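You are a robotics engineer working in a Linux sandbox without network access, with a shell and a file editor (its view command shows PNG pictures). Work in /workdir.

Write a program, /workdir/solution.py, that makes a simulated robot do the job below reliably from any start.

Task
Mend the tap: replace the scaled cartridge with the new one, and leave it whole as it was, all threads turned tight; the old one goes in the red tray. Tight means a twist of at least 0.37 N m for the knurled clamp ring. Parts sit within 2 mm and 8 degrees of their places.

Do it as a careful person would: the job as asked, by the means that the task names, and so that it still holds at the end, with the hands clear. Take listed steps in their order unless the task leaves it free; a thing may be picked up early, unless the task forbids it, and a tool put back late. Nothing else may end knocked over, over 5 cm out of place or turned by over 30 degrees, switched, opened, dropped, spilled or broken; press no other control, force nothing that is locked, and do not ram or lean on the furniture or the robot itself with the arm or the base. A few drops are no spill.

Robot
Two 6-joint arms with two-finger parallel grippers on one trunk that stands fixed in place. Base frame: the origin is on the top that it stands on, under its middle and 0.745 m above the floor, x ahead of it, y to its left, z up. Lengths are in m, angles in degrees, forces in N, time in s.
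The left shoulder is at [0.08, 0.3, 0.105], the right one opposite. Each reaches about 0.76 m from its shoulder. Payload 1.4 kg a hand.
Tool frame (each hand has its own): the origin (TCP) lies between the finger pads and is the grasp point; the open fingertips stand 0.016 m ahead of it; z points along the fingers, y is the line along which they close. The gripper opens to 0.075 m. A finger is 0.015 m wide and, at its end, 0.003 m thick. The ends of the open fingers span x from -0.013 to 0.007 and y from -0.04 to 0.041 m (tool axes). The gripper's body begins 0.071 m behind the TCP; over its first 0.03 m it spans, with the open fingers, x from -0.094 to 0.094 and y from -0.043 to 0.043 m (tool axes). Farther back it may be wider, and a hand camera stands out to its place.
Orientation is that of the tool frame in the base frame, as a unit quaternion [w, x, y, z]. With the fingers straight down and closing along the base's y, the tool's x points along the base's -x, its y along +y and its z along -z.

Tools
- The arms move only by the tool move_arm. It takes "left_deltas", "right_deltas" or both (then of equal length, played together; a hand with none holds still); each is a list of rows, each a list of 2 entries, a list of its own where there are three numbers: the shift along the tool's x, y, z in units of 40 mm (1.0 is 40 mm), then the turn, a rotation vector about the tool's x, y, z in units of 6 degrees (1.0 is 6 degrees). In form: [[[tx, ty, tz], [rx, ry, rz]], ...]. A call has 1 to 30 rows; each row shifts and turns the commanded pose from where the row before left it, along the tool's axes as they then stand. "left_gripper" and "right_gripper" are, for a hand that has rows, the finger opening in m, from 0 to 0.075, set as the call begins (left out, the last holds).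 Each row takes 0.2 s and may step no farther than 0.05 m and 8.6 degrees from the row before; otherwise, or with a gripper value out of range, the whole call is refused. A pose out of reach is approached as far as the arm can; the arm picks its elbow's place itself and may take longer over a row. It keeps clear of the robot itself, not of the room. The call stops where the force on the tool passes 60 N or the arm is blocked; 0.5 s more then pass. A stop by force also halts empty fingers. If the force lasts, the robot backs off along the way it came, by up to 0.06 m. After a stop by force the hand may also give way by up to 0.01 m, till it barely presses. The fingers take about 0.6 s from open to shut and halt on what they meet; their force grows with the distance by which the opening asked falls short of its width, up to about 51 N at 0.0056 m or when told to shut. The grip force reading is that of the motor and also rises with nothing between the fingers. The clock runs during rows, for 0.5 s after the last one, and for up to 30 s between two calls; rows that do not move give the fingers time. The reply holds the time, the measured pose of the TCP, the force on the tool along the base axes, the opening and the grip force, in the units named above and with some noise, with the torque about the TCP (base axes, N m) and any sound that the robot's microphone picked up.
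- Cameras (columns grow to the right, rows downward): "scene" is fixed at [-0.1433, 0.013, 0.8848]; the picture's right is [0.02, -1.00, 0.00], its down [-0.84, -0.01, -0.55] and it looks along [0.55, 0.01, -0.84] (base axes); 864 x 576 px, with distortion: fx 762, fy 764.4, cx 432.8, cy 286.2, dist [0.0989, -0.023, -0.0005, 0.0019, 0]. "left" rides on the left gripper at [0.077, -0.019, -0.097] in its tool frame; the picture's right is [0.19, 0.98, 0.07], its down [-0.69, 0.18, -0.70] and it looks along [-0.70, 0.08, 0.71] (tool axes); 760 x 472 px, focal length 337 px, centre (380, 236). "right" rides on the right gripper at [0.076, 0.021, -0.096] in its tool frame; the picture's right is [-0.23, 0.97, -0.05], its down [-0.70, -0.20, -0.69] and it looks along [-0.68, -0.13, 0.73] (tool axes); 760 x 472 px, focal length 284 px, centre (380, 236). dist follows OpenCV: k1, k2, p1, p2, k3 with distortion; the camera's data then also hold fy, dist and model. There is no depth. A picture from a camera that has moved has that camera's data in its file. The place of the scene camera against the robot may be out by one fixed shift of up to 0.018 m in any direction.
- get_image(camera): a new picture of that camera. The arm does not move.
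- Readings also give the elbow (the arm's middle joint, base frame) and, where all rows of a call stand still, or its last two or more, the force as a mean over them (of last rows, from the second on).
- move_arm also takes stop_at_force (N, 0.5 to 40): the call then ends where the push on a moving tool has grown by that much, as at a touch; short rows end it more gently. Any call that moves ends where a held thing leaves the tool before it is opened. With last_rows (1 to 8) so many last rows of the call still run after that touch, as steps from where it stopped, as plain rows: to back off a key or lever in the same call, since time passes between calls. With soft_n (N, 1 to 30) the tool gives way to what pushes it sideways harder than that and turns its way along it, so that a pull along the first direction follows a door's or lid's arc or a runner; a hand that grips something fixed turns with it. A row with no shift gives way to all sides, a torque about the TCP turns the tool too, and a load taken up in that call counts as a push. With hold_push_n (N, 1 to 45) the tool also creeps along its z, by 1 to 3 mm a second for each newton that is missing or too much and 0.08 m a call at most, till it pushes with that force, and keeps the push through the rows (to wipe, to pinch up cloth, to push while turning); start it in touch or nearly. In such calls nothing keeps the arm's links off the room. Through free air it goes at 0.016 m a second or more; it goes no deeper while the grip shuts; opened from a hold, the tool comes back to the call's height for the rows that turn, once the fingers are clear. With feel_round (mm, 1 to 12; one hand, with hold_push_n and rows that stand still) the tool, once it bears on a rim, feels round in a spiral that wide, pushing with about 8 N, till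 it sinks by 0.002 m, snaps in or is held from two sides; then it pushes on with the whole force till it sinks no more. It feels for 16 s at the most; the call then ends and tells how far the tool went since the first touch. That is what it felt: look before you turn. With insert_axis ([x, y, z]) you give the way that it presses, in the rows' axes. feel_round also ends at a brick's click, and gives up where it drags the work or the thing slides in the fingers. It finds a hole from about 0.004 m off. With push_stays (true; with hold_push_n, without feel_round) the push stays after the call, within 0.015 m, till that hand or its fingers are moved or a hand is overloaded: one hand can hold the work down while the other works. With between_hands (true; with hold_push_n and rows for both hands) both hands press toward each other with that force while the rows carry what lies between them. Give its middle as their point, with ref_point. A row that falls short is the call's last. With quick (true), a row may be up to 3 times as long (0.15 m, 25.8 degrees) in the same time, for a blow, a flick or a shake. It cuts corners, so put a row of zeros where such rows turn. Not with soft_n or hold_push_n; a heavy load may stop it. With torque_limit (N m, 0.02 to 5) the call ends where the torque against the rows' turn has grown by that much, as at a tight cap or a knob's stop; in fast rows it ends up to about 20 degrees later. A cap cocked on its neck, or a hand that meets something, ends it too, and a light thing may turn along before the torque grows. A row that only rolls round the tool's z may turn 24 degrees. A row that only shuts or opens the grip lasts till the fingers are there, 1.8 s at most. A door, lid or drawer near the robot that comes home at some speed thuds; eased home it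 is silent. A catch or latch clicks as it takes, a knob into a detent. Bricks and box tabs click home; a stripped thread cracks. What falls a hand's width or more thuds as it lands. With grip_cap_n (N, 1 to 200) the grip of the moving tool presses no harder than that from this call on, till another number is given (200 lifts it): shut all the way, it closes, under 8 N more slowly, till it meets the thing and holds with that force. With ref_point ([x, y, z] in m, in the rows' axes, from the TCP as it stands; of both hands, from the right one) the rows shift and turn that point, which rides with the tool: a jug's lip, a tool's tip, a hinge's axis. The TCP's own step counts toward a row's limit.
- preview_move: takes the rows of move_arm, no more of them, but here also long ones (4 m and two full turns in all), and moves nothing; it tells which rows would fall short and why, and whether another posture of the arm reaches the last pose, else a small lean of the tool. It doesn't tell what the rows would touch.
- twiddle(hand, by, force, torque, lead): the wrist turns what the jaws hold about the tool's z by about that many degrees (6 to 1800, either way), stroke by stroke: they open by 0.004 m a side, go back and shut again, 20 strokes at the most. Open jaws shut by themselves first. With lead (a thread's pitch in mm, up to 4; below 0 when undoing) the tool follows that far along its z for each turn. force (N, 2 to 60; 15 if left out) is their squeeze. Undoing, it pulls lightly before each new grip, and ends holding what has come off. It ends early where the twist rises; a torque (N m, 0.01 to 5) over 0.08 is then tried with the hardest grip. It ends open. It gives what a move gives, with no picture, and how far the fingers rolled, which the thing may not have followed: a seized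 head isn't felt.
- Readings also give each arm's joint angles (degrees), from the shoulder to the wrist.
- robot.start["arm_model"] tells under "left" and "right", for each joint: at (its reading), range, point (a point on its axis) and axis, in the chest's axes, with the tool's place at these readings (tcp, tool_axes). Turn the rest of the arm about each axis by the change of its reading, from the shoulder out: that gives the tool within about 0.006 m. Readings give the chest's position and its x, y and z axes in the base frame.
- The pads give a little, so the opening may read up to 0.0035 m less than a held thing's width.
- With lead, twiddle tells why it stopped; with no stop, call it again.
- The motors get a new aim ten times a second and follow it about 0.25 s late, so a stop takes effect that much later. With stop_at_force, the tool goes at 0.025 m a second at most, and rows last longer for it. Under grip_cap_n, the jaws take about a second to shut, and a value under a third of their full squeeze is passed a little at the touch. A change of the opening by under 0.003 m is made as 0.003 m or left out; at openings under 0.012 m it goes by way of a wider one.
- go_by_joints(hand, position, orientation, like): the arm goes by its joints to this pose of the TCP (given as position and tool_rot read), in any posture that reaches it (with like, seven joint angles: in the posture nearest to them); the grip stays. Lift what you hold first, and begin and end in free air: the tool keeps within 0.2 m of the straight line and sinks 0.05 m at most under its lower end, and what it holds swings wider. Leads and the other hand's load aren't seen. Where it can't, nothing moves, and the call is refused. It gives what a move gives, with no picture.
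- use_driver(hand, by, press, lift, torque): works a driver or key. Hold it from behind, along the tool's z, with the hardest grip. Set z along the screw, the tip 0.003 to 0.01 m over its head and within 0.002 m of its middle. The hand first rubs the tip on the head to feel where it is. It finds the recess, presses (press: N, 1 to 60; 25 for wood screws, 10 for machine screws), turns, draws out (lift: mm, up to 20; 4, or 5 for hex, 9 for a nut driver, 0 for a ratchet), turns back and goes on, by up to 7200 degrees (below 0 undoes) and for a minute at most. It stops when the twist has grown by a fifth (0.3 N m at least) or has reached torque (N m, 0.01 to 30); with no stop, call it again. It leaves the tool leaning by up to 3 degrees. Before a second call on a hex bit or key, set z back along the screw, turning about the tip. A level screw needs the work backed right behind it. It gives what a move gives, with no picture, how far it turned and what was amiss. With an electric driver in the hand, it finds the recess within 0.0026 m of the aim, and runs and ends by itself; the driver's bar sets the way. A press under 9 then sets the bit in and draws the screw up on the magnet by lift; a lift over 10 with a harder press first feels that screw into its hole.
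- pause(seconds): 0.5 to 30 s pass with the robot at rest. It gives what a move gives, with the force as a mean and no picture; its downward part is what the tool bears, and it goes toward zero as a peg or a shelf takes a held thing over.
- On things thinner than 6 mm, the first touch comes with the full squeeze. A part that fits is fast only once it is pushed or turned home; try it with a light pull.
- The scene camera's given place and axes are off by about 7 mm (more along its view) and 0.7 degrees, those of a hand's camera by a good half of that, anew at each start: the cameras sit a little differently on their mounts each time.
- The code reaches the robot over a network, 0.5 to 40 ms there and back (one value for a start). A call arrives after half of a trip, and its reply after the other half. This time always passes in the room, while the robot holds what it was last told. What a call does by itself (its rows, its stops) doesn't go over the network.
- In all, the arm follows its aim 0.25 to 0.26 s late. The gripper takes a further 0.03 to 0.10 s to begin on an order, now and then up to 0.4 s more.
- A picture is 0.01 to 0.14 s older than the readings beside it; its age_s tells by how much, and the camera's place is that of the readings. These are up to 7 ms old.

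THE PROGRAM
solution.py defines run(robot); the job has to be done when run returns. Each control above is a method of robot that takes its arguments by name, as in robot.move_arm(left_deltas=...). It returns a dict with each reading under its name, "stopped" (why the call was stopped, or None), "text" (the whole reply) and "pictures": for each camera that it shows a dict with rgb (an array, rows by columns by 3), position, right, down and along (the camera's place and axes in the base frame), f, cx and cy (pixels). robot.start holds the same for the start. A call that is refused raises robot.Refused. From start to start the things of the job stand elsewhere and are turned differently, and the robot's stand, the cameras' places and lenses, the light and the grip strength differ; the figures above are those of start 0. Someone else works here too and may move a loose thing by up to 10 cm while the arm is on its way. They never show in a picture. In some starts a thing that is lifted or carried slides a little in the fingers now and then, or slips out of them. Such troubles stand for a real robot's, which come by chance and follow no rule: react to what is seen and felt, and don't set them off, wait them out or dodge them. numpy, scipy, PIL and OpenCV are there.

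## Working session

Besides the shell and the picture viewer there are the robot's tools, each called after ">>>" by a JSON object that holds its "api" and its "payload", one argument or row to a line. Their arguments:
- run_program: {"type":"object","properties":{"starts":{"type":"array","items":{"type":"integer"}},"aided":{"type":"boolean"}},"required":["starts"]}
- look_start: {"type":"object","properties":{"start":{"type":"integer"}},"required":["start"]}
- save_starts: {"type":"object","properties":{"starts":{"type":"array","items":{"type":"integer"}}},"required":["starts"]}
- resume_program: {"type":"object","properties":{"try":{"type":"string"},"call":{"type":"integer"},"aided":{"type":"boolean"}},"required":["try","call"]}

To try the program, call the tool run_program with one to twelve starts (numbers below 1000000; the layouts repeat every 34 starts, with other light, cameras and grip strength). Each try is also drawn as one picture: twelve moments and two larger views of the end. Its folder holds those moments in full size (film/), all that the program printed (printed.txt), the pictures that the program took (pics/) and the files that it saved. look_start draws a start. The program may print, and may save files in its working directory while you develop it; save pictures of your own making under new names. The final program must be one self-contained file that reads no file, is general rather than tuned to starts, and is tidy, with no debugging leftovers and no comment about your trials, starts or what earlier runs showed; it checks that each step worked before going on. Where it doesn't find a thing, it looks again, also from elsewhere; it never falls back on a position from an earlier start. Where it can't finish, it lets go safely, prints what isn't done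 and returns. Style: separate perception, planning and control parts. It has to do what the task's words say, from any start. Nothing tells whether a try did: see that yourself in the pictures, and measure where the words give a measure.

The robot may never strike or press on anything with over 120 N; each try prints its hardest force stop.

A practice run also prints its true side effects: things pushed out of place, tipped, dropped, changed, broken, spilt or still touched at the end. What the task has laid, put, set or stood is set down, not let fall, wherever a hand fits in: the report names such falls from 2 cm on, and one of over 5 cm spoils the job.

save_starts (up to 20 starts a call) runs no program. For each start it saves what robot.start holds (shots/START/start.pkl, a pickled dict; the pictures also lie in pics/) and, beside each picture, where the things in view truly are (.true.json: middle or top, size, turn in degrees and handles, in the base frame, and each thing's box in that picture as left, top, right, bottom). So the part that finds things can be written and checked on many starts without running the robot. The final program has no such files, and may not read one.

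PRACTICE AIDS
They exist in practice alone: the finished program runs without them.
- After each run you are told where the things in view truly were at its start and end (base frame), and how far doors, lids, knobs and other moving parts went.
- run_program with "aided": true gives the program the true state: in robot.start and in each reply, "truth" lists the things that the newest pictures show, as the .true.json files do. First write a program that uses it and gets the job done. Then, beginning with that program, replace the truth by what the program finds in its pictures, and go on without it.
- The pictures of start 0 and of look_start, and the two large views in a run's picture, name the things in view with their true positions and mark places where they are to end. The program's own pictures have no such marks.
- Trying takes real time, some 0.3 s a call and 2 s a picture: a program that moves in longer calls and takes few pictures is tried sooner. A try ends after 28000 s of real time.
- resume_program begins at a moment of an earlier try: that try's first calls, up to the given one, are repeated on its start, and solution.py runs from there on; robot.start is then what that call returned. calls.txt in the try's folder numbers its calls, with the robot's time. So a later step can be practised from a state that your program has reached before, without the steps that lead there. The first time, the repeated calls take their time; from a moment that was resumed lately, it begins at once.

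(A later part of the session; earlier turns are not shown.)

```bash
cd /workdir && cat src/f_belief.py src/g_eyes.py
```

```text
# ======================================================================================
# Perception, part 2: what is believed about the things, the cameras and the arms
# ======================================================================================

class Estimate:
    """A pose, and how its error (a nudge in its own frame) follows from the errors of the filter's numbers."""

    def __init__(self, T, slopes):
        self.pose, self.slopes = T, slopes

    def __matmul__(self, other):
        return Estimate(self.pose @ other.pose, adjoint(inverse(other.pose)) @ self.slopes + other.slopes)

    def inverse(self):
        return Estimate(inverse(self.pose), -adjoint(self.pose) @ self.slopes)


class Filter:
    """One Kalman filter over the errors of all frames."""

    def __init__(self):
        self.frames, self.covariance = [], np.zeros((0, 0))

    def add(self, frame, covariance):
        slots = slice(len(self.covariance), len(self.covariance) + len(covariance))
        self.covariance = np.pad(self.covariance, (0, len(covariance)))
        self.covariance[slots, slots] = covariance
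        self.frames.append(frame)
        return slots

    def spread(self, estimate):
        return estimate.slopes @ self.covariance @ estimate.slopes.T

    def update(self, estimate, prior, mean, covariance):
        """Takes in a fit of an estimate's nudge that started from the given prior."""
        gain = self.covariance @ estimate.slopes.T @ np.linalg.inv(prior)
        self.covariance = self.covariance - gain @ (prior - covariance) @ gain.T
        self.covariance = (self.covariance + self.covariance.T) / 2
        for frame in self.frames:
            frame.correct((gain @ mean)[frame.slots])


class Frame:
    """An uncertain pose in a parent frame."""

    def __init__(self, filter_, parent, T, covariance):
        self.filter, self.parent, self.pose = filter_, parent, T
        self.slots = filter_.add(self, covariance)

    def own_slopes(self):
        return np.eye(6)

    def estimate(self):
        slopes = np.zeros((6, len(self.filter.covariance)))
        slopes[:, self.slots] = self.own_slopes()
        own = Estimate(self.pose, slopes)
        return self.parent.estimate() @ own if self.parent else own

    def seen_from(self, other):
        return other.estimate().inverse() @ self.estimate()

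    @property
    def place(self):
        """The pose in the base frame."""
        return self.parent.place @ self.pose if self.parent else self.pose

    @property
    def position(self):
        return self.place[:3, 3]

    def within(self, other):
        return inverse(other.place) @ self.place

    def correct(self, change):
        self.pose = self.pose @ nudge(change)

    def loosen(self, covariance):
        self.filter.covariance[self.slots, self.slots] += covariance

    def attach(self, parent, T, covariance, inherited=(0, 0, 0, 0, 0, 0)):
        """Puts the frame at T in a new parent; the marked parts of its error stay what they were."""
        change = np.eye(len(self.filter.covariance))
        change[self.slots] = self.seen_from(parent).slopes * np.array(inherited)[:, None]
        self.filter.covariance = change @ self.filter.covariance @ change.T
        self.parent, self.pose = parent, T
        self.loosen(covariance)


class Hand(Frame):
    """Where a tool truly is. Each joint is off its reading by a steady offset and by play that changes."""
    OFFSET, PLAY = 1.8 * DEG, 0.35 * DEG

    def __init__(self, filter_, start, side):
        super().__init__(filter_, None, None, np.diag(np.repeat([self.OFFSET, self.PLAY], 6) ** 2))
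        self.side, self.chain, self.errors = side, Chain(start, side), np.zeros(12)
        self.joints = self.chain.home
        self.read(start)
        mount = inverse(self.chain.forward(self.joints)) @ Picture(start["pictures"][side]).given
        self.camera = Frame(filter_, self, mount, doubt((2.5, 2.5, 4), 0.35))
        self.bulk = Bulk(self.chain, mount[:3, 3])

    @property
    def offsets(self):
        return self.errors[:6] + self.errors[6:]

    def read(self, reply):
        w, x, y, z = reply[self.side + "_tool_rot"]
        tool = pose(reply[self.side + "_position"], Rotation.from_quat([x, y, z, w]).as_matrix())
        angles = np.array(reply[self.side + "_joint angles"])[self.chain.used] * DEG
        joints = self.chain.solve(tool, angles, -10 * DEG)[0][0]
        travel = np.abs(joints - self.joints)
        keep = np.ones(len(self.filter.covariance))
        keep[self.slots][6:] = np.exp(-np.minimum(travel / (10 * DEG), 0.03) - travel / (25 * DEG)
                                      - travel.max() / (80 * DEG))
        self.filter.covariance *= np.outer(keep, keep)
        self.filter.covariance += np.diag((1 - keep ** 2) * self.PLAY ** 2)
        self.joints, self.opening = joints, reply[self.side + "_gripper_width"]
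        self.correct(self.errors * (keep[self.slots] - 1))

    def correct(self, change):
        self.errors = self.errors + change
        self.pose = self.chain.forward(self.joints + self.offsets)

    def own_slopes(self):
        slopes = np.kron(np.eye(2), self.pose[:3, :3].T) @ self.chain.slopes(self.joints + self.offsets)[1]
        return np.c_[slopes, slopes]

    def readings_for(self, targets, near=None):
        """The joint readings at which the tool is truly at each target, and by how far it falls short."""
        joints, short = self.chain.solve(targets, near, -6 * DEG)
        return joints - self.offsets, short

    def balls(self, joints=None, opening=None, **load):
        joints = self.joints if joints is None else joints
        return self.bulk.balls(joints + self.offsets, self.opening if opening is None else opening, **load)


class Thing(Frame):
    """A thing of the job. It has no parent while it is not known where it is."""

    def __init__(self, filter_, model):
        super().__init__(filter_, None, np.eye(4), doubt(1, 1))
        self.model, self.name, self.seated = model, model.name, False

    def attach(self, *arguments, **options):
        super().attach(*arguments, **options)
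        self.seated = False

    def lose(self):
        self.parent, self.pose, self.seated = None, self.place, False


class World:
    """All frames that the job needs."""

    def __init__(self, start):
        self.filter = Filter()
        self.table = Frame(self.filter, None, np.eye(4), doubt((0, 0, 7), 0))
        self.hands = self.left, self.right = [Hand(self.filter, start, side) for side in ("left", "right")]
        scene = Frame(self.filter, None, Picture(start["pictures"]["scene"]).given, doubt((9, 9, 14), 0.6))
        self.cameras = {"scene": scene, "left": self.left.camera, "right": self.right.camera}
        self.things = [Thing(self.filter, model) for model in (
            TAP, GREY_TRAY, RED_TRAY, OLD_CARTRIDGE, NEW_CARTRIDGE, RING, DOME, LEVER)]
        self.tap, self.grey_tray, self.red_tray, self.old, self.new, self.ring, self.dome, self.lever = self.things
        for part in (self.old, self.ring, self.dome, self.lever):
            self.seat(part)

    def seat(self, part):
        part.attach(self.tap, shift(z=part.model.seat), doubt(0.1, 0.1))
        part.seated = True

    def known(self, frame):
        return frame in (self.table, *self.hands) or (frame is not None and self.known(frame.parent))

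    def held_by(self, hand):
        return next((thing for thing in self.things if thing.parent is hand), None)

    def members(self, thing):
        """A thing and the parts that are seated in it."""
        return [thing] + [part for part in self.things if part.seated and part.parent is thing]

    def inside(self, tray, positions):
        """How far positions lie within the outline of a tray."""
        return (tray.model.half - np.abs(apply(inverse(tray.place), positions)[..., :2])).min(-1)

    def floor(self, positions):
        """The height of what a thing would stand on at each position."""
        height = np.zeros(np.shape(positions)[:-1])
        for tray in filter(self.known, (self.grey_tray, self.red_tray)):
            height = np.where(self.inside(tray, positions) > 0, Tray.FLOOR, height)
        return height + self.table.position[2]

    def stand(self, thing, place, covariance, **options):
        """Notes that a thing rests on the table or in a tray, at a pose in the base frame."""
        thing.attach(self.table, inverse(self.table.place) @ place, covariance, **options)


# ======================================================================================
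# Perception, part 3: following and finding things in one picture
# ======================================================================================

class View:
    """One picture, read with the help of what is believed, and adding to it."""
    ENOUGH_POINTS = 40

    def __init__(self, world, name, data):
        self.world, self.camera, self.picture = world, world.cameras[name], Picture(data)

    def shape(self, thing):
        """The solids of a thing and of its seated parts, with their poses in its frame."""
        return [(solid, member.within(thing)) for member in self.world.members(thing) for solid in member.model.solids]

    def screens(self, thing, T):
        """The solids that may hide a thing which is at T in the camera frame."""
        from_base, members = inverse(self.camera.place), self.world.members(thing)
        screens = [(solid, from_base @ other.place) for other in self.world.things
                   if other not in members and self.world.known(other) for solid in other.model.bulk]
        for hand in self.world.hands:
            screens += [(solid, from_base @ hand.place) for solid in hand_solids(hand.opening)]
            balls = list(zip(*hand.balls()))
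            balls = balls[:len(hand.bulk.trunk)] if hand.camera is self.camera else balls
            screens += [(Ball(middle, radius), from_base) for middle, radius in balls if radius > 10 * MM]

        def cone(solid, place):
            middle = apply(place @ solid.frame, solid.centre)
            return unit(middle), np.arcsin(min(solid.radius / length(middle), 1))

        rays, widths = map(np.array, zip(*(cone(solid, T @ own) for solid, own in self.shape(thing))))
        return [screen for screen, (ray, width) in ((screen, cone(*screen)) for screen in screens)
                if (np.arccos(np.clip(rays @ ray, -1, 1)) < widths + width + 0.05).any()]

    def scene(self, thing, T):
        shape, screens = self.shape(thing), self.screens(thing, T)
        return Scene(self.picture, lambda numbers: [(solid, T @ nudge(numbers) @ own) for solid, own in shape], screens)

    def prior(self, thing, seen):
        """The doubt about where a thing is seen, with what the model and the lens may be off by."""
        distance, roughness = length(seen.pose[:3, 3]) / MM, thing.model.roughness
        along_ray = swing(UP, inverse(seen.pose)[:3, 3])
        return self.world.filter.spread(seen) + doubt(np.array([0.0007, 0.0007, 0.004]) * distance * roughness,
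                                                      (0.15 + 0.1 * distance / (thing.model.size / MM + 30)) * roughness,
                                                      along_ray)

    def check_mount(self):
        """Finds how a hand's camera sits, from the fingers in its picture."""
        seen = self.camera.parent.seen_from(self.camera)
        solids, prior = hand_solids(self.camera.parent.opening, 1.0), self.world.filter.spread(seen) + doubt(0.15, 0.1)
        fit = best_fit(Scene(self.picture, lambda numbers: [(s, seen.pose @ nudge(numbers)) for s in solids]), prior)
        if fit.support > 0.25:
            self.world.filter.update(seen, prior, fit.numbers, fit.covariance)

    def upset(self, thing):
        """How a thing may have been moved unseen: by a slide in the fingers, or by a push on the table."""
        if thing.parent in self.world.hands:
            return doubt((3, 0.3, 4), (1, 7, 1.5), inverse(thing.pose))
        if thing.parent is self.world.tap:
            return doubt((1, 1, 4), 3)
        return doubt((9, 9, 2), (1, 1, 7), pose(matrix=thing.place[:3, :3].T))

    def follow(self, thing, needed=0.28):
        """Refines a thing's pose. Tells whether it is there, or None if too little of it would show."""
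        seen = thing.seen_from(self.camera)
        scene, prior, upset = self.scene(thing, seen.pose), self.prior(thing, seen), self.upset(thing)
        if len(scene.outline(np.zeros(6)).index) < self.ENOUGH_POINTS:
            return None
        fit, moved = best_fit(scene, prior, 2), best_fit(scene, prior + upset)
        was_moved = moved.merit > 1.15 * fit.merit + 4 and moved.support > 1.1 * fit.support
        if was_moved:
            fit, prior = moved, prior + upset
        if fit.support < needed:
            return False
        if was_moved:
            thing.loosen(upset)
        self.world.filter.update(seen, prior, fit.numbers, fit.covariance)
        return True

    def hints(self, thing, near, radius, count=4):
        """Positions on the table where the picture has a patch of the thing's colour, or of many edges."""
        model, cell = thing.model, 4 * MM
        x, y = np.meshgrid(np.arange(0.0, 0.72, cell), np.arange(-0.5, 0.76, cell), indexing="ij")
        grid = np.dstack([x, y, 0 * x + self.world.table.position[2]])
        points = apply(inverse(self.camera.place), grid + UP * model.level)
        pixels = self.picture.project(points)
        shown = (self.picture.shows(pixels) & (points[..., 2] > 0.03)).astype(np.float32)
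        if model.colour:
            value = tint(self.picture.sample(pixels), model.colour).astype(np.float32)
        else:
            value = length(self.picture.sample(pixels, self.picture.field(None, 1.5)))

        def mean(radius):
            total, weight = (cv2.GaussianBlur(image, (0, 0), radius / cell) for image in (value * shown, shown))
            return total / (weight + 1e-3)

        contrast = (mean(0.55 * model.size) - mean(model.size + 0.04)) * shown
        peaks = (contrast == ndimage.maximum_filter(contrast, int(1.5 * model.size / cell) + 3)) & (contrast > 0.02)
        peaks &= length((grid - near)[..., :2]) < radius
        return grid[peaks][np.argsort(-contrast[peaks])[:count]]

    def scan(self, thing, hint):
        """The poses around a hint at which the thing's outline lies best on edges, with their scores."""
        model, from_base = thing.model, inverse(self.camera.place)
        hint = hint * [1, 1, 0] + UP * (self.world.floor(hint) if isinstance(model, Part) else hint[2])
        pixel = length(apply(from_base, hint)) / self.picture.focal[0]
        span = 0.7 * model.size + 8 * MM
        steps = np.linspace(-span, span, int(np.clip(span / pixel / 1.4, 7, 25)))
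        blur = max(2.0, round((steps[1] - steps[0]) / pixel * 0.7))
        moves = np.array([(x, y, 0) for x in steps for y in steps])
        found = []
        screens = self.screens(thing, from_base @ pose(hint))
        for angle in np.arange(0, max(model.period, 1e-6), model.scan_step):
            T = from_base @ pose(hint) @ turn(z=angle)
            outline = Outline(self.picture, [(solid, T @ own) for solid, own in self.shape(thing)], screens)
            chosen = np.arange(len(outline.index))[::len(outline.index) // 130 + 1]
            if len(outline.index) >= self.ENOUGH_POINTS:
                points = outline.points[chosen] + (moves @ from_base[:3, :3].T)[:, None]
                scores = outline.rough_score(self.picture.project(points), chosen, blur) * blur / (len(chosen) + 20)
                found.append((scores.max(), pose(hint + moves[scores.argmax()]) @ turn(z=angle)))
        return sorted(found, key=lambda item: -item[0])[:2]

    def search(self, thing, near, radius):
        """Looks for a thing around a position. Gives how sure the best find is, and its pose in the base frame."""
        guesses = sorted((guess for hint in self.hints(thing, near, radius) for guess in self.scan(thing, hint)),
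                         key=lambda item: -item[0])[:4]
        before, best = thing.pose, (0.0, None)
        for _, guess in guesses:
            self.world.stand(thing, guess, doubt((4, 4, 1.5), (0.3, 0.3, 6)))
            seen = thing.seen_from(self.camera)
            prior = self.prior(thing, seen)
            prior = np.linalg.inv(np.linalg.inv(prior) + np.linalg.inv(
                doubt((4, 4, 40), 10, swing(UP, inverse(seen.pose)[:3, 3]))))
            scene = self.scene(thing, seen.pose)
            fit = best_fit(scene, prior, 2)
            whole = sum(len(rows) for rows in edge_rows(scene.solids(fit.numbers))) * 0.25
            sureness = fit.support * min(1, fit.count / whole) ** 0.5
            if sureness > best[0]:
                best = (sureness, guess @ turn(z=fit.numbers[5]))
        thing.parent, thing.pose = None, before
        return best

    def key_scores(self, part, headings):
        """How well the picture bears out each heading of a standing cartridge, by its stem and its lug."""
        T = part.within(self.camera)
        body, *marks = part.model.solids
        screens, scores = self.screens(part, T) + [(body, T)], []
        for angle in headings - heading(part.place):
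            outline = Outline(self.picture, [(solid, T @ turn(z=angle)) for solid in marks], screens)
            if not len(outline.index):
                return np.zeros(len(headings))
            outline.search(3)
            agreement = np.minimum((outline.score * np.exp(-0.5 * (outline.found / 1.3) ** 2)).max(1), 1)
            scores.append(np.sum(agreement - 0.25))
        return np.array(scores)
```

```bash
cd /workdir && cat src/h_plan.py src/i_control.py
```

```text
# ======================================================================================
# Planning: where to grip, to look and to put things down, and how to get there
# ======================================================================================

MAST = Lathe([(0, 0), (55, 0), (55, 900), (0, 900)])


def raised(T, height, back=0.0):
    """A tool pose lifted, and drawn back toward the side of its camera."""
    T = np.array(T)
    T[..., :3, 3] += unit(T[..., :3, 0] * [1, 1, 0]) * back + UP * height
    return T


def lookout(grip):
    """From where the hand's camera sees what is to be gripped."""
    return raised(grip, 45 * MM, 25 * MM)


def cheapest(options, costs, purpose):
    best = int(np.argmin(costs))
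    if not np.isfinite(costs[best]):
        raise Trouble("no reachable pose to " + purpose)
    return options[best]


class Planner:
    LEAN = 22 * DEG

    def __init__(self, world):
        self.world = world

    def gap(self, points, ignore=()):
        """How far points are from the things that no hand holds."""
        gaps = MAST.distance(points)
        for thing in self.world.things:
            if self.world.known(thing) and thing not in ignore and thing.parent not in self.world.hands:
                for solid in thing.model.bulk:
                    gaps = np.minimum(gaps, solid.distance(apply(inverse(thing.place @ solid.frame), points)))
        return gaps

    def clearance(self, hand, joints, opening=None, ignore=(), travelling=False):
        """How near an arm comes to anything in each posture. In travel its load and fingertips count in full."""
        held = self.world.held_by(hand)
        load = apply(held.pose, held.model.hull) if held and travelling else np.zeros((0, 3))
        middles, radii = hand.balls(joints, opening, load=load)
        trunk, wrist = len(hand.bulk.trunk), hand.bulk.first_of_hand - 2

        def between(first, first_radii, second, second_radii):
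            return (length(first[:, :, None] - second[:, None]) - first_radii[:, None] - second_radii).min((1, 2))

        other_middles, other_radii = next(other for other in self.world.hands if other is not hand).balls()
        as_read = hand.balls(joints - hand.offsets, opening, load=load)[0]
        above = middles[..., 2] - radii - self.world.table.position[2] - Tray.FLOOR
        return np.min([(self.gap(middles[:, trunk:], ignore) - radii[trunk:]).min(1),
                       above[:, trunk:][:, travelling | (radii[trunk:] > 5 * MM)].min(1),
                       between(middles[:, trunk:], radii[trunk:], other_middles[None], other_radii) - 12 * MM,
                       2 * (between(as_read[:, :trunk], radii[:trunk], as_read[:, wrist:], radii[wrist:]) - 11 * MM)], 0)

    def cost(self, hand, targets, opening=None, ignore=()):
        """How awkward each tool pose is; infinite where it cannot be taken."""
        joints, short = hand.readings_for(targets)
        margin = np.minimum(hand.chain.margin(joints), (joints[:, 2] - hand.chain.low[2]) / 3 - 3 * DEG)
        costs = np.full(len(joints), np.inf)
        fine = np.flatnonzero((short < 0.3 * MM) & (margin > 2 * DEG))
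        if len(fine):
            clearance = self.clearance(hand, joints[fine], opening, ignore)
            costs[fine] = (2 * np.maximum(1 - margin[fine] / (10 * DEG), 0) ** 2 + 0.2 * joints[fine, 5] ** 2
                           + np.where(clearance > 2 * MM, 4 * np.maximum(1 - clearance / (25 * MM), 0) ** 2, np.inf))
        return costs.reshape(np.shape(targets)[:-2])

    def route(self, hand, target, opening=None):
        """Joint readings along a clear way to a tool pose."""
        (goal,), (short,) = hand.readings_for(target)
        if short > 1 * MM or hand.chain.margin(goal) < 0:
            raise Trouble("a pose is out of reach")

        def detour(joints, height, inward):
            T = hand.chain.forward(joints)
            away = (T[:3, 3] - hand.chain.foot) * [1, 1, 0]
            T = pose(UP * height + unit(away) * np.clip(0.27 - length(away), -inward, inward)) @ T
            return hand.chain.solve(T, joints, 2 * DEG, 0.03)[0][0] if height or inward else joints

        def rated(corners):
            way = np.vstack([np.linspace(a, b, int(np.abs(b - a).max() / (4 * DEG)) + 2)
                             for a, b in zip(corners, corners[1:])])
            gone = np.r_[0, np.cumsum(np.abs(np.diff(way, axis=0)) @ [0.3, 0.2, 0.2, 0.1, 0.1, 0.08])]
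            clearance = self.clearance(hand, way, opening, travelling=True)
            wanted = np.min([clearance[0] + 0.15 * gone, clearance[-1] + 0.15 * (gone[-1] - gone), 0 * gone + 0.028], 0)
            return np.max(wanted - clearance), gone[-1], way

        heights = (0, 0.04, 0.09, 0.15)
        ways = [rated([hand.joints, goal])]
        for first, last, inward in sorted(itertools.product(heights, heights, (0, 0.1)), key=sum)[1:]:
            if ways[-1][0] < 4 * MM:
                break
            ways.append(rated([hand.joints, detour(hand.joints, first, inward), detour(goal, last, inward), goal]))
        return min(ways, key=lambda way: max(way[0], 4 * MM) + 0.01 * way[1])[2]

    def rest(self, hand, outward=20 * DEG):
        """A raised pose, turned away from the other arm."""
        direction = outward * np.sign(hand.chain.foot[1])
        return pose(hand.chain.foot) @ turn(z=direction) @ shift(0.25, 0, 0.2) @ leaning(0, self.LEAN)

    def viewpoint(self, hand, point, distance, leans=(0, 12, 24), ignore=(), directions=lambda angle: 0 * angle):
        """A tool pose whose camera sees a point past the fingertips. directions gives a cost for each direction."""
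        ray = np.array([-np.sin(22 * DEG), 0, np.cos(22 * DEG)])
        angles, leans = np.array(list(itertools.product(range(0, 360, 15), leans))).T * DEG
        options = np.array([pose(point) @ leaning(angle, lean) @ pose(-hand.camera.pose[:3, 3] - distance * ray)
                            for angle, lean in zip(angles, leans)])
        sights = point - (options[:, None, :3, :3] @ ray) * np.linspace(0.03, distance, 10)[:, None]
        blocked = np.clip(1 - self.gap(sights, ignore).min(1) / 0.02, 0, 2)
        return cheapest(options, self.cost(hand, options, OPEN) + 3 * blocked + directions(angles), "look from")

    def hold(self, hand):
        """Where the shut fingers press on the tap's plate, rolled so that the hand stays low."""
        tap = self.world.tap
        outward = bearing(tap.position - hand.chain.foot)
        other = bearing(tap.position - self.world.left.chain.foot)
        choices = np.array(list(itertools.product(range(-40, 41, 10), (46, 52), (90, -90)))) * DEG
        options = [pose(tap.position + UP * PLATE_TOP) @ turn(z=outward + aside) @ shift(-41 * MM) @ leaning(0, lean)
                   @ turn(z=roll) @ inverse(FINGERTIP) for aside, lean, roll in choices]
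        costs = self.cost(hand, [T @ shift(z=-25 * MM) for T in options], 0.0)
        costs += self.cost(hand, options, 0.0, self.world.members(tap)) + 2 * np.cos(outward + choices[:, 0] - other)
        return cheapest(options, costs + 3 * choices[:, 0] ** 2 - 4 * choices[:, 1] - 0.3 * choices[:, 2], "hold the tap")

    def on_tap(self):
        return [thing for thing in self.world.things if self.world.tap in (thing, thing.parent)]

    def cost_on_tap(self, part, grips):
        """What it costs the left hand to slide a part on or off the tap with each of the grips."""
        seated = self.world.tap.place @ shift(z=part.model.seat) @ np.array(grips)
        return sum(self.cost(self.world.left, shift(z=height) @ seated, part.model.width + 0.02, self.on_tap())
                   for height in (0, part.model.lift + 12 * MM))

    def cost_to_pick(self, hand, part, grips):
        targets = part.place @ np.array(grips)
        ignore = self.on_tap() if part.parent is self.world.tap else [part]
        opening = min(part.model.width + 0.02, OPEN)
        return (self.cost(hand, targets, opening, ignore)
                + 0.5 * self.cost(hand, lookout(targets), OPEN, ignore))

    def grips(self, part, leans):
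        """The grips of a part by lean and direction, and a cost for leaning otherwise than usual."""
        leans = np.array(leans) * DEG
        grips = np.array([[part.model.grip(direction, lean) for direction in part.model.directions] for lean in leans])
        return grips, 6 * (leans[:, None] - self.LEAN) ** 2

    def grip_to_remove(self, part):
        grips, costs = self.grips(part, (22, 30, 38, 45))
        costs = costs + self.cost_on_tap(part, grips) + self.cost_to_pick(self.world.left, part, grips)
        if part is self.world.old:
            costs += [[min(self.tray_spots(self.world.left, part, row[0])[1].min(), 8)] for row in grips]
        return cheapest(grips.reshape(-1, 4, 4), costs.ravel(), "grip the " + part.name)

    def grip_to_fit(self, part):
        """A grip for a standing part, if possible one with which it can go on the tap."""
        grips, costs = self.grips(part, (-2, 6, 14, 22, 30))
        later = self.cost_on_tap(part, grips)
        if not part.model.period:
            later = later.min(1, keepdims=True)
        costs = costs + np.minimum(later, 12) + self.cost_to_pick(self.world.left, part, grips)
        return cheapest(grips.reshape(-1, 4, 4), costs.ravel(), "grip the " + part.name)

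    def fitting_turn(self, part):
        """By how much a held part is best turned against the tap, or None if it cannot go on as it is held."""
        angles = [0.0] if part.model.period else part.model.directions
        costs = self.cost_on_tap(part, [turn(z=angle) @ inverse(part.pose) for angle in angles])
        return angles[np.argmin(costs)] if np.isfinite(costs.min()) else None

    def stroke(self, longest=170 * DEG):
        """The lean, and the lowest and highest direction, between which the left hand can turn the ring."""
        ring, hand, step = self.world.ring, self.world.left, 5 * DEG
        ahead = bearing(-apply(inverse(self.world.tap.place), hand.chain.foot))
        angles = ahead + np.arange(-19, 20) * step
        options = []
        for lean in (16 * DEG, self.LEAN, 28 * DEG):
            grips = np.array([ring.model.grip(angle, lean) for angle in angles])
            costs = self.cost(hand, self.world.tap.place @ shift(z=ring.model.seat + 10 * MM) @ grips, OPEN,
                              self.on_tap())
            for first, last in itertools.combinations(range(len(angles)), 2):
                if 5 <= last - first <= round(longest / step):
                    options.append((costs[first:last + 1].max() - 0.12 * (last - first) + abs(lean - 18 * DEG),
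                                    lean, angles[first], angles[last]))
        return cheapest(options, [option[0] for option in options], "turn the ring")[1:]

    def spots(self, hand, part, grip, positions, position_costs):
        """Upright poses of a part at the given positions, and what each costs with that grip."""
        positions = np.c_[positions[:, :2], self.world.floor(positions)]
        rim = length(part.model.hull[part.model.hull[:, 2] < 5 * MM, :2]).max()
        room = np.minimum(*(self.gap(positions + UP * height, [part]) for height in (0.005, 0.06))) - rim
        costs = position_costs + np.where(room > 8 * MM, 3 * np.maximum(1 - room / 0.035, 0) ** 2, np.inf)
        chosen = np.argsort(costs)[:70]
        places = np.array([[pose(p) @ turn(z=angle) for angle in np.arange(18) * 20 * DEG] for p in positions[chosen]])
        costs = costs[chosen, None] + self.cost(hand, places @ grip, min(part.model.width + 0.025, OPEN), [part])
        places, costs = places.reshape(-1, 4, 4), costs.ravel()
        best = np.argsort(costs)[:150]
        places, costs = places[best], costs[best]
        room = self.gap(np.array([apply(T, part.model.hull) for T in places]), [part]).min(1)
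        costs += np.where(room > 5 * MM, 3 * np.maximum(1 - room / 0.025, 0) ** 2, np.inf)
        return places, costs + 0.5 * self.cost(hand, lookout(places @ grip), OPEN, [part])

    def grid_in(self, tray, step):
        x, y = (np.arange(-(half // step), half // step + 1) * step for half in tray.model.half)
        return apply(tray.place, [(a, b, 0) for a in x for b in y])

    def tray_spots(self, hand, part, grip):
        tray = self.world.red_tray
        positions = self.grid_in(tray, 12 * MM)
        return self.spots(hand, part, grip, positions, 10 * length(positions - tray.position))

    def parking(self, hand, part):
        """Where to stand a held part until it is needed."""
        positions = self.grid_in(self.world.grey_tray, 14 * MM)
        reach = length((positions - hand.chain.foot)[:, :2])
        places, costs = self.spots(hand, part, inverse(part.pose), positions, ((reach - 0.3) / 0.12) ** 2)
        if part.model.period:
            costs -= 1.5 * (places[:, :2, 1] * unit((places[:, :3, 3] - hand.chain.foot)[:, :2])).sum(1)
        return cheapest(places, costs, "put the " + part.name + " down")


# ======================================================================================
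# Control of one arm, whose joints are springs with friction
# ======================================================================================

FAST, NEAR, SLOW = (0.042, 8.2 * DEG), (0.016, 6 * DEG), (0.004, 2 * DEG)


class Dropped(Trouble):
    """What the hand held has left it."""


class Arm:
    """Moves an arm along joint readings. A pace is the longest shift and turn of one row."""
    STIFFNESS = np.array([80.0, 80.0, 80.0, 30.0, 30.0, 10.0])
    FRICTION = np.array([0.1, 0.24, 0.27, 0.22, 0.1, 0.15]) * DEG

    def __init__(self, robot, world, hand):
        self.robot, self.world, self.hand, self.side, self.chain = robot, world, hand, hand.side, hand.chain
        self.aim, self.sag, self.way = hand.joints, np.zeros(6), np.zeros(6)
        self.reply = robot.start

    def take(self, reply):
        self.reply = reply
        for hand in self.world.hands:
            hand.read(reply)

    def holds(self, part):
        return abs(self.hand.opening - part.model.width) < 3 * MM and self.reply[self.side + "_finger_force"] > 3

    def regain(self):
        """After a stop it is not known what the arm is told, so it is told to stay where it is."""
        self.aim = self.hand.joints
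        try:
            self.take(self.robot.go_by_joints(hand=self.side, position=list(self.reply[self.side + "_position"]),
                                              orientation=list(self.reply[self.side + "_tool_rot"]),
                                              like=list(self.reply[self.side + "_joint angles"])))
        except self.robot.Refused:
            pass

    def send(self, aims, opening=None, **options):
        """Plays one row to each aim."""
        poses = self.chain.forward(np.vstack([self.aim, aims]))
        rows = [[(step[:3] / 0.04).tolist(), (step[3:] / (6 * DEG)).tolist()]
                for step in np.round(as_six(inverse(poses[:-1]) @ poses[1:]), 9)]
        if opening is not None:
            options[self.side + "_gripper"] = float(np.clip(opening, 0, OPEN))
        for first in range(0, len(rows), 30):
            self.take(self.robot.move_arm(**{self.side + "_deltas": rows[first:first + 30]}, **options))
            self.aim = aims[:first + 30][-1]
            problem = self.reply["stopped"] or ("out of reach" in self.reply["text"] and "a pose was out of reach")
            if problem:
                self.regain()
            held = self.world.held_by(self.hand)
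            if held and self.hand.opening < held.model.width - 5 * MM:
                held.lose()
                raise Dropped("the " + held.name + " slipped out of the fingers")
            if problem:
                raise Trouble(str(problem))

    def follow(self, way, lead, pace, **options):
        """Goes along joint readings, with an aim that leads them by so much at the end."""
        way = np.vstack([self.hand.joints, way])

        def rows_needed(joints):
            poses = self.chain.forward(joints)
            steps = as_six(inverse(poses[:-1]) @ poses[1:])
            return np.r_[0, np.cumsum(np.maximum(length(steps[:, :3]) / pace[0], length(steps[:, 3:]) / pace[1]) + 1e-9)]

        share = rows_needed(way)[:, None] / rows_needed(way)[-1]
        aims = np.clip(way + (1 - share) * (self.aim - way[0]) + share * lead,
                       self.chain.low + 0.3 * DEG, self.chain.high - 0.3 * DEG)
        aims[0] = self.aim
        gone = rows_needed(aims)
        speeds = np.ones(1) if gone[-1] < 0.6 else np.r_[0.7, np.ones(int(np.ceil(max(gone[-1] - 1.1, 0)))), 0.45]
        marks = np.cumsum(speeds) / speeds.sum() * gone[-1]
        self.send(np.array([np.interp(marks, gone, column) for column in aims.T]).T, **options)

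    def through(self, targets):
        """The joint readings for a run of true tool poses."""
        joints, short = self.hand.readings_for(targets, self.hand.joints)
        if short.max() > 1 * MM or self.chain.margin(joints[-1]) < -1 * DEG:
            raise Trouble("a pose is out of reach")
        return joints

    def line(self, target):
        return self.through([blend(self.hand.place, target, share) for share in np.linspace(0.1, 1, 10)])

    def lead_for(self, way):
        """By how much the aim has to lead so that friction stops each joint at the end of the way."""
        gaps = way[-1] - np.vstack([self.hand.joints, way])
        for joint, column in enumerate(gaps.T):
            clear = column[np.abs(column) > min(0.5 * DEG, np.abs(column).max() * 0.9)]
            if len(clear) and abs(clear[-1]) > 0.04 * DEG:
                self.way[joint] = np.sign(clear[-1])
        return self.sag + self.way * self.FRICTION

    def move(self, way, pace, **options):
        """Moves through free air, and learns from where the arm comes to rest."""
        self.follow(way, self.lead_for(way), pace, **options)
        self.sag = np.clip(self.sag + 0.6 * np.clip(way[-1] - self.hand.joints, -0.5 * DEG, 0.5 * DEG), -DEG, DEG)

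    def slide(self, target, pace=NEAR, **options):
        self.move(self.line(target), pace, **options)

    def settle(self, target, tolerance, tries=3):
        """Corrects the hand's place until it is within the tolerance sideways, and twice that in height."""
        for _ in range(tries):
            if length((target[:3, 3] - self.hand.position) * [1, 1, 0.5]) < tolerance:
                return
            self.slide(target)

    def bear(self, way, up=0.0, twist=0.0, pace=NEAR, **options):
        """Goes along joint readings and ends up pressing upward (N) and twisting about the vertical (N m)."""
        slopes = self.chain.slopes(way[-1] + self.hand.offsets)[1]
        self.follow(way, self.lead_for(way) + (slopes[2] * up + slopes[5] * twist) / self.STIFFNESS, pace, **options)

    def effort(self):
        """The force and torque that the joints' springs now put on the tool, along the base axes."""
        slopes = self.chain.slopes(self.hand.joints + self.hand.offsets)[1]
        return np.linalg.solve(slopes.T, (self.aim - self.sag - self.hand.joints) * self.STIFFNESS)

    def relax(self):
        self.follow([self.hand.joints], self.sag, FAST)

    def fingers(self, opening, force=200):
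        self.send([self.aim], opening, grip_cap_n=force)

    def touch_down(self, target, deepest=20 * MM):
        """Lowers the hand to a pose, and on below it, until something stops it. Tells whether something did."""
        for depth in np.arange(4 * MM, deepest, 4 * MM):
            self.bear(self.line(raised(target, -depth)), pace=SLOW)
            if self.hand.position[2] > target[2, 3] - depth + 2.5 * MM:
                return True
        return False
```

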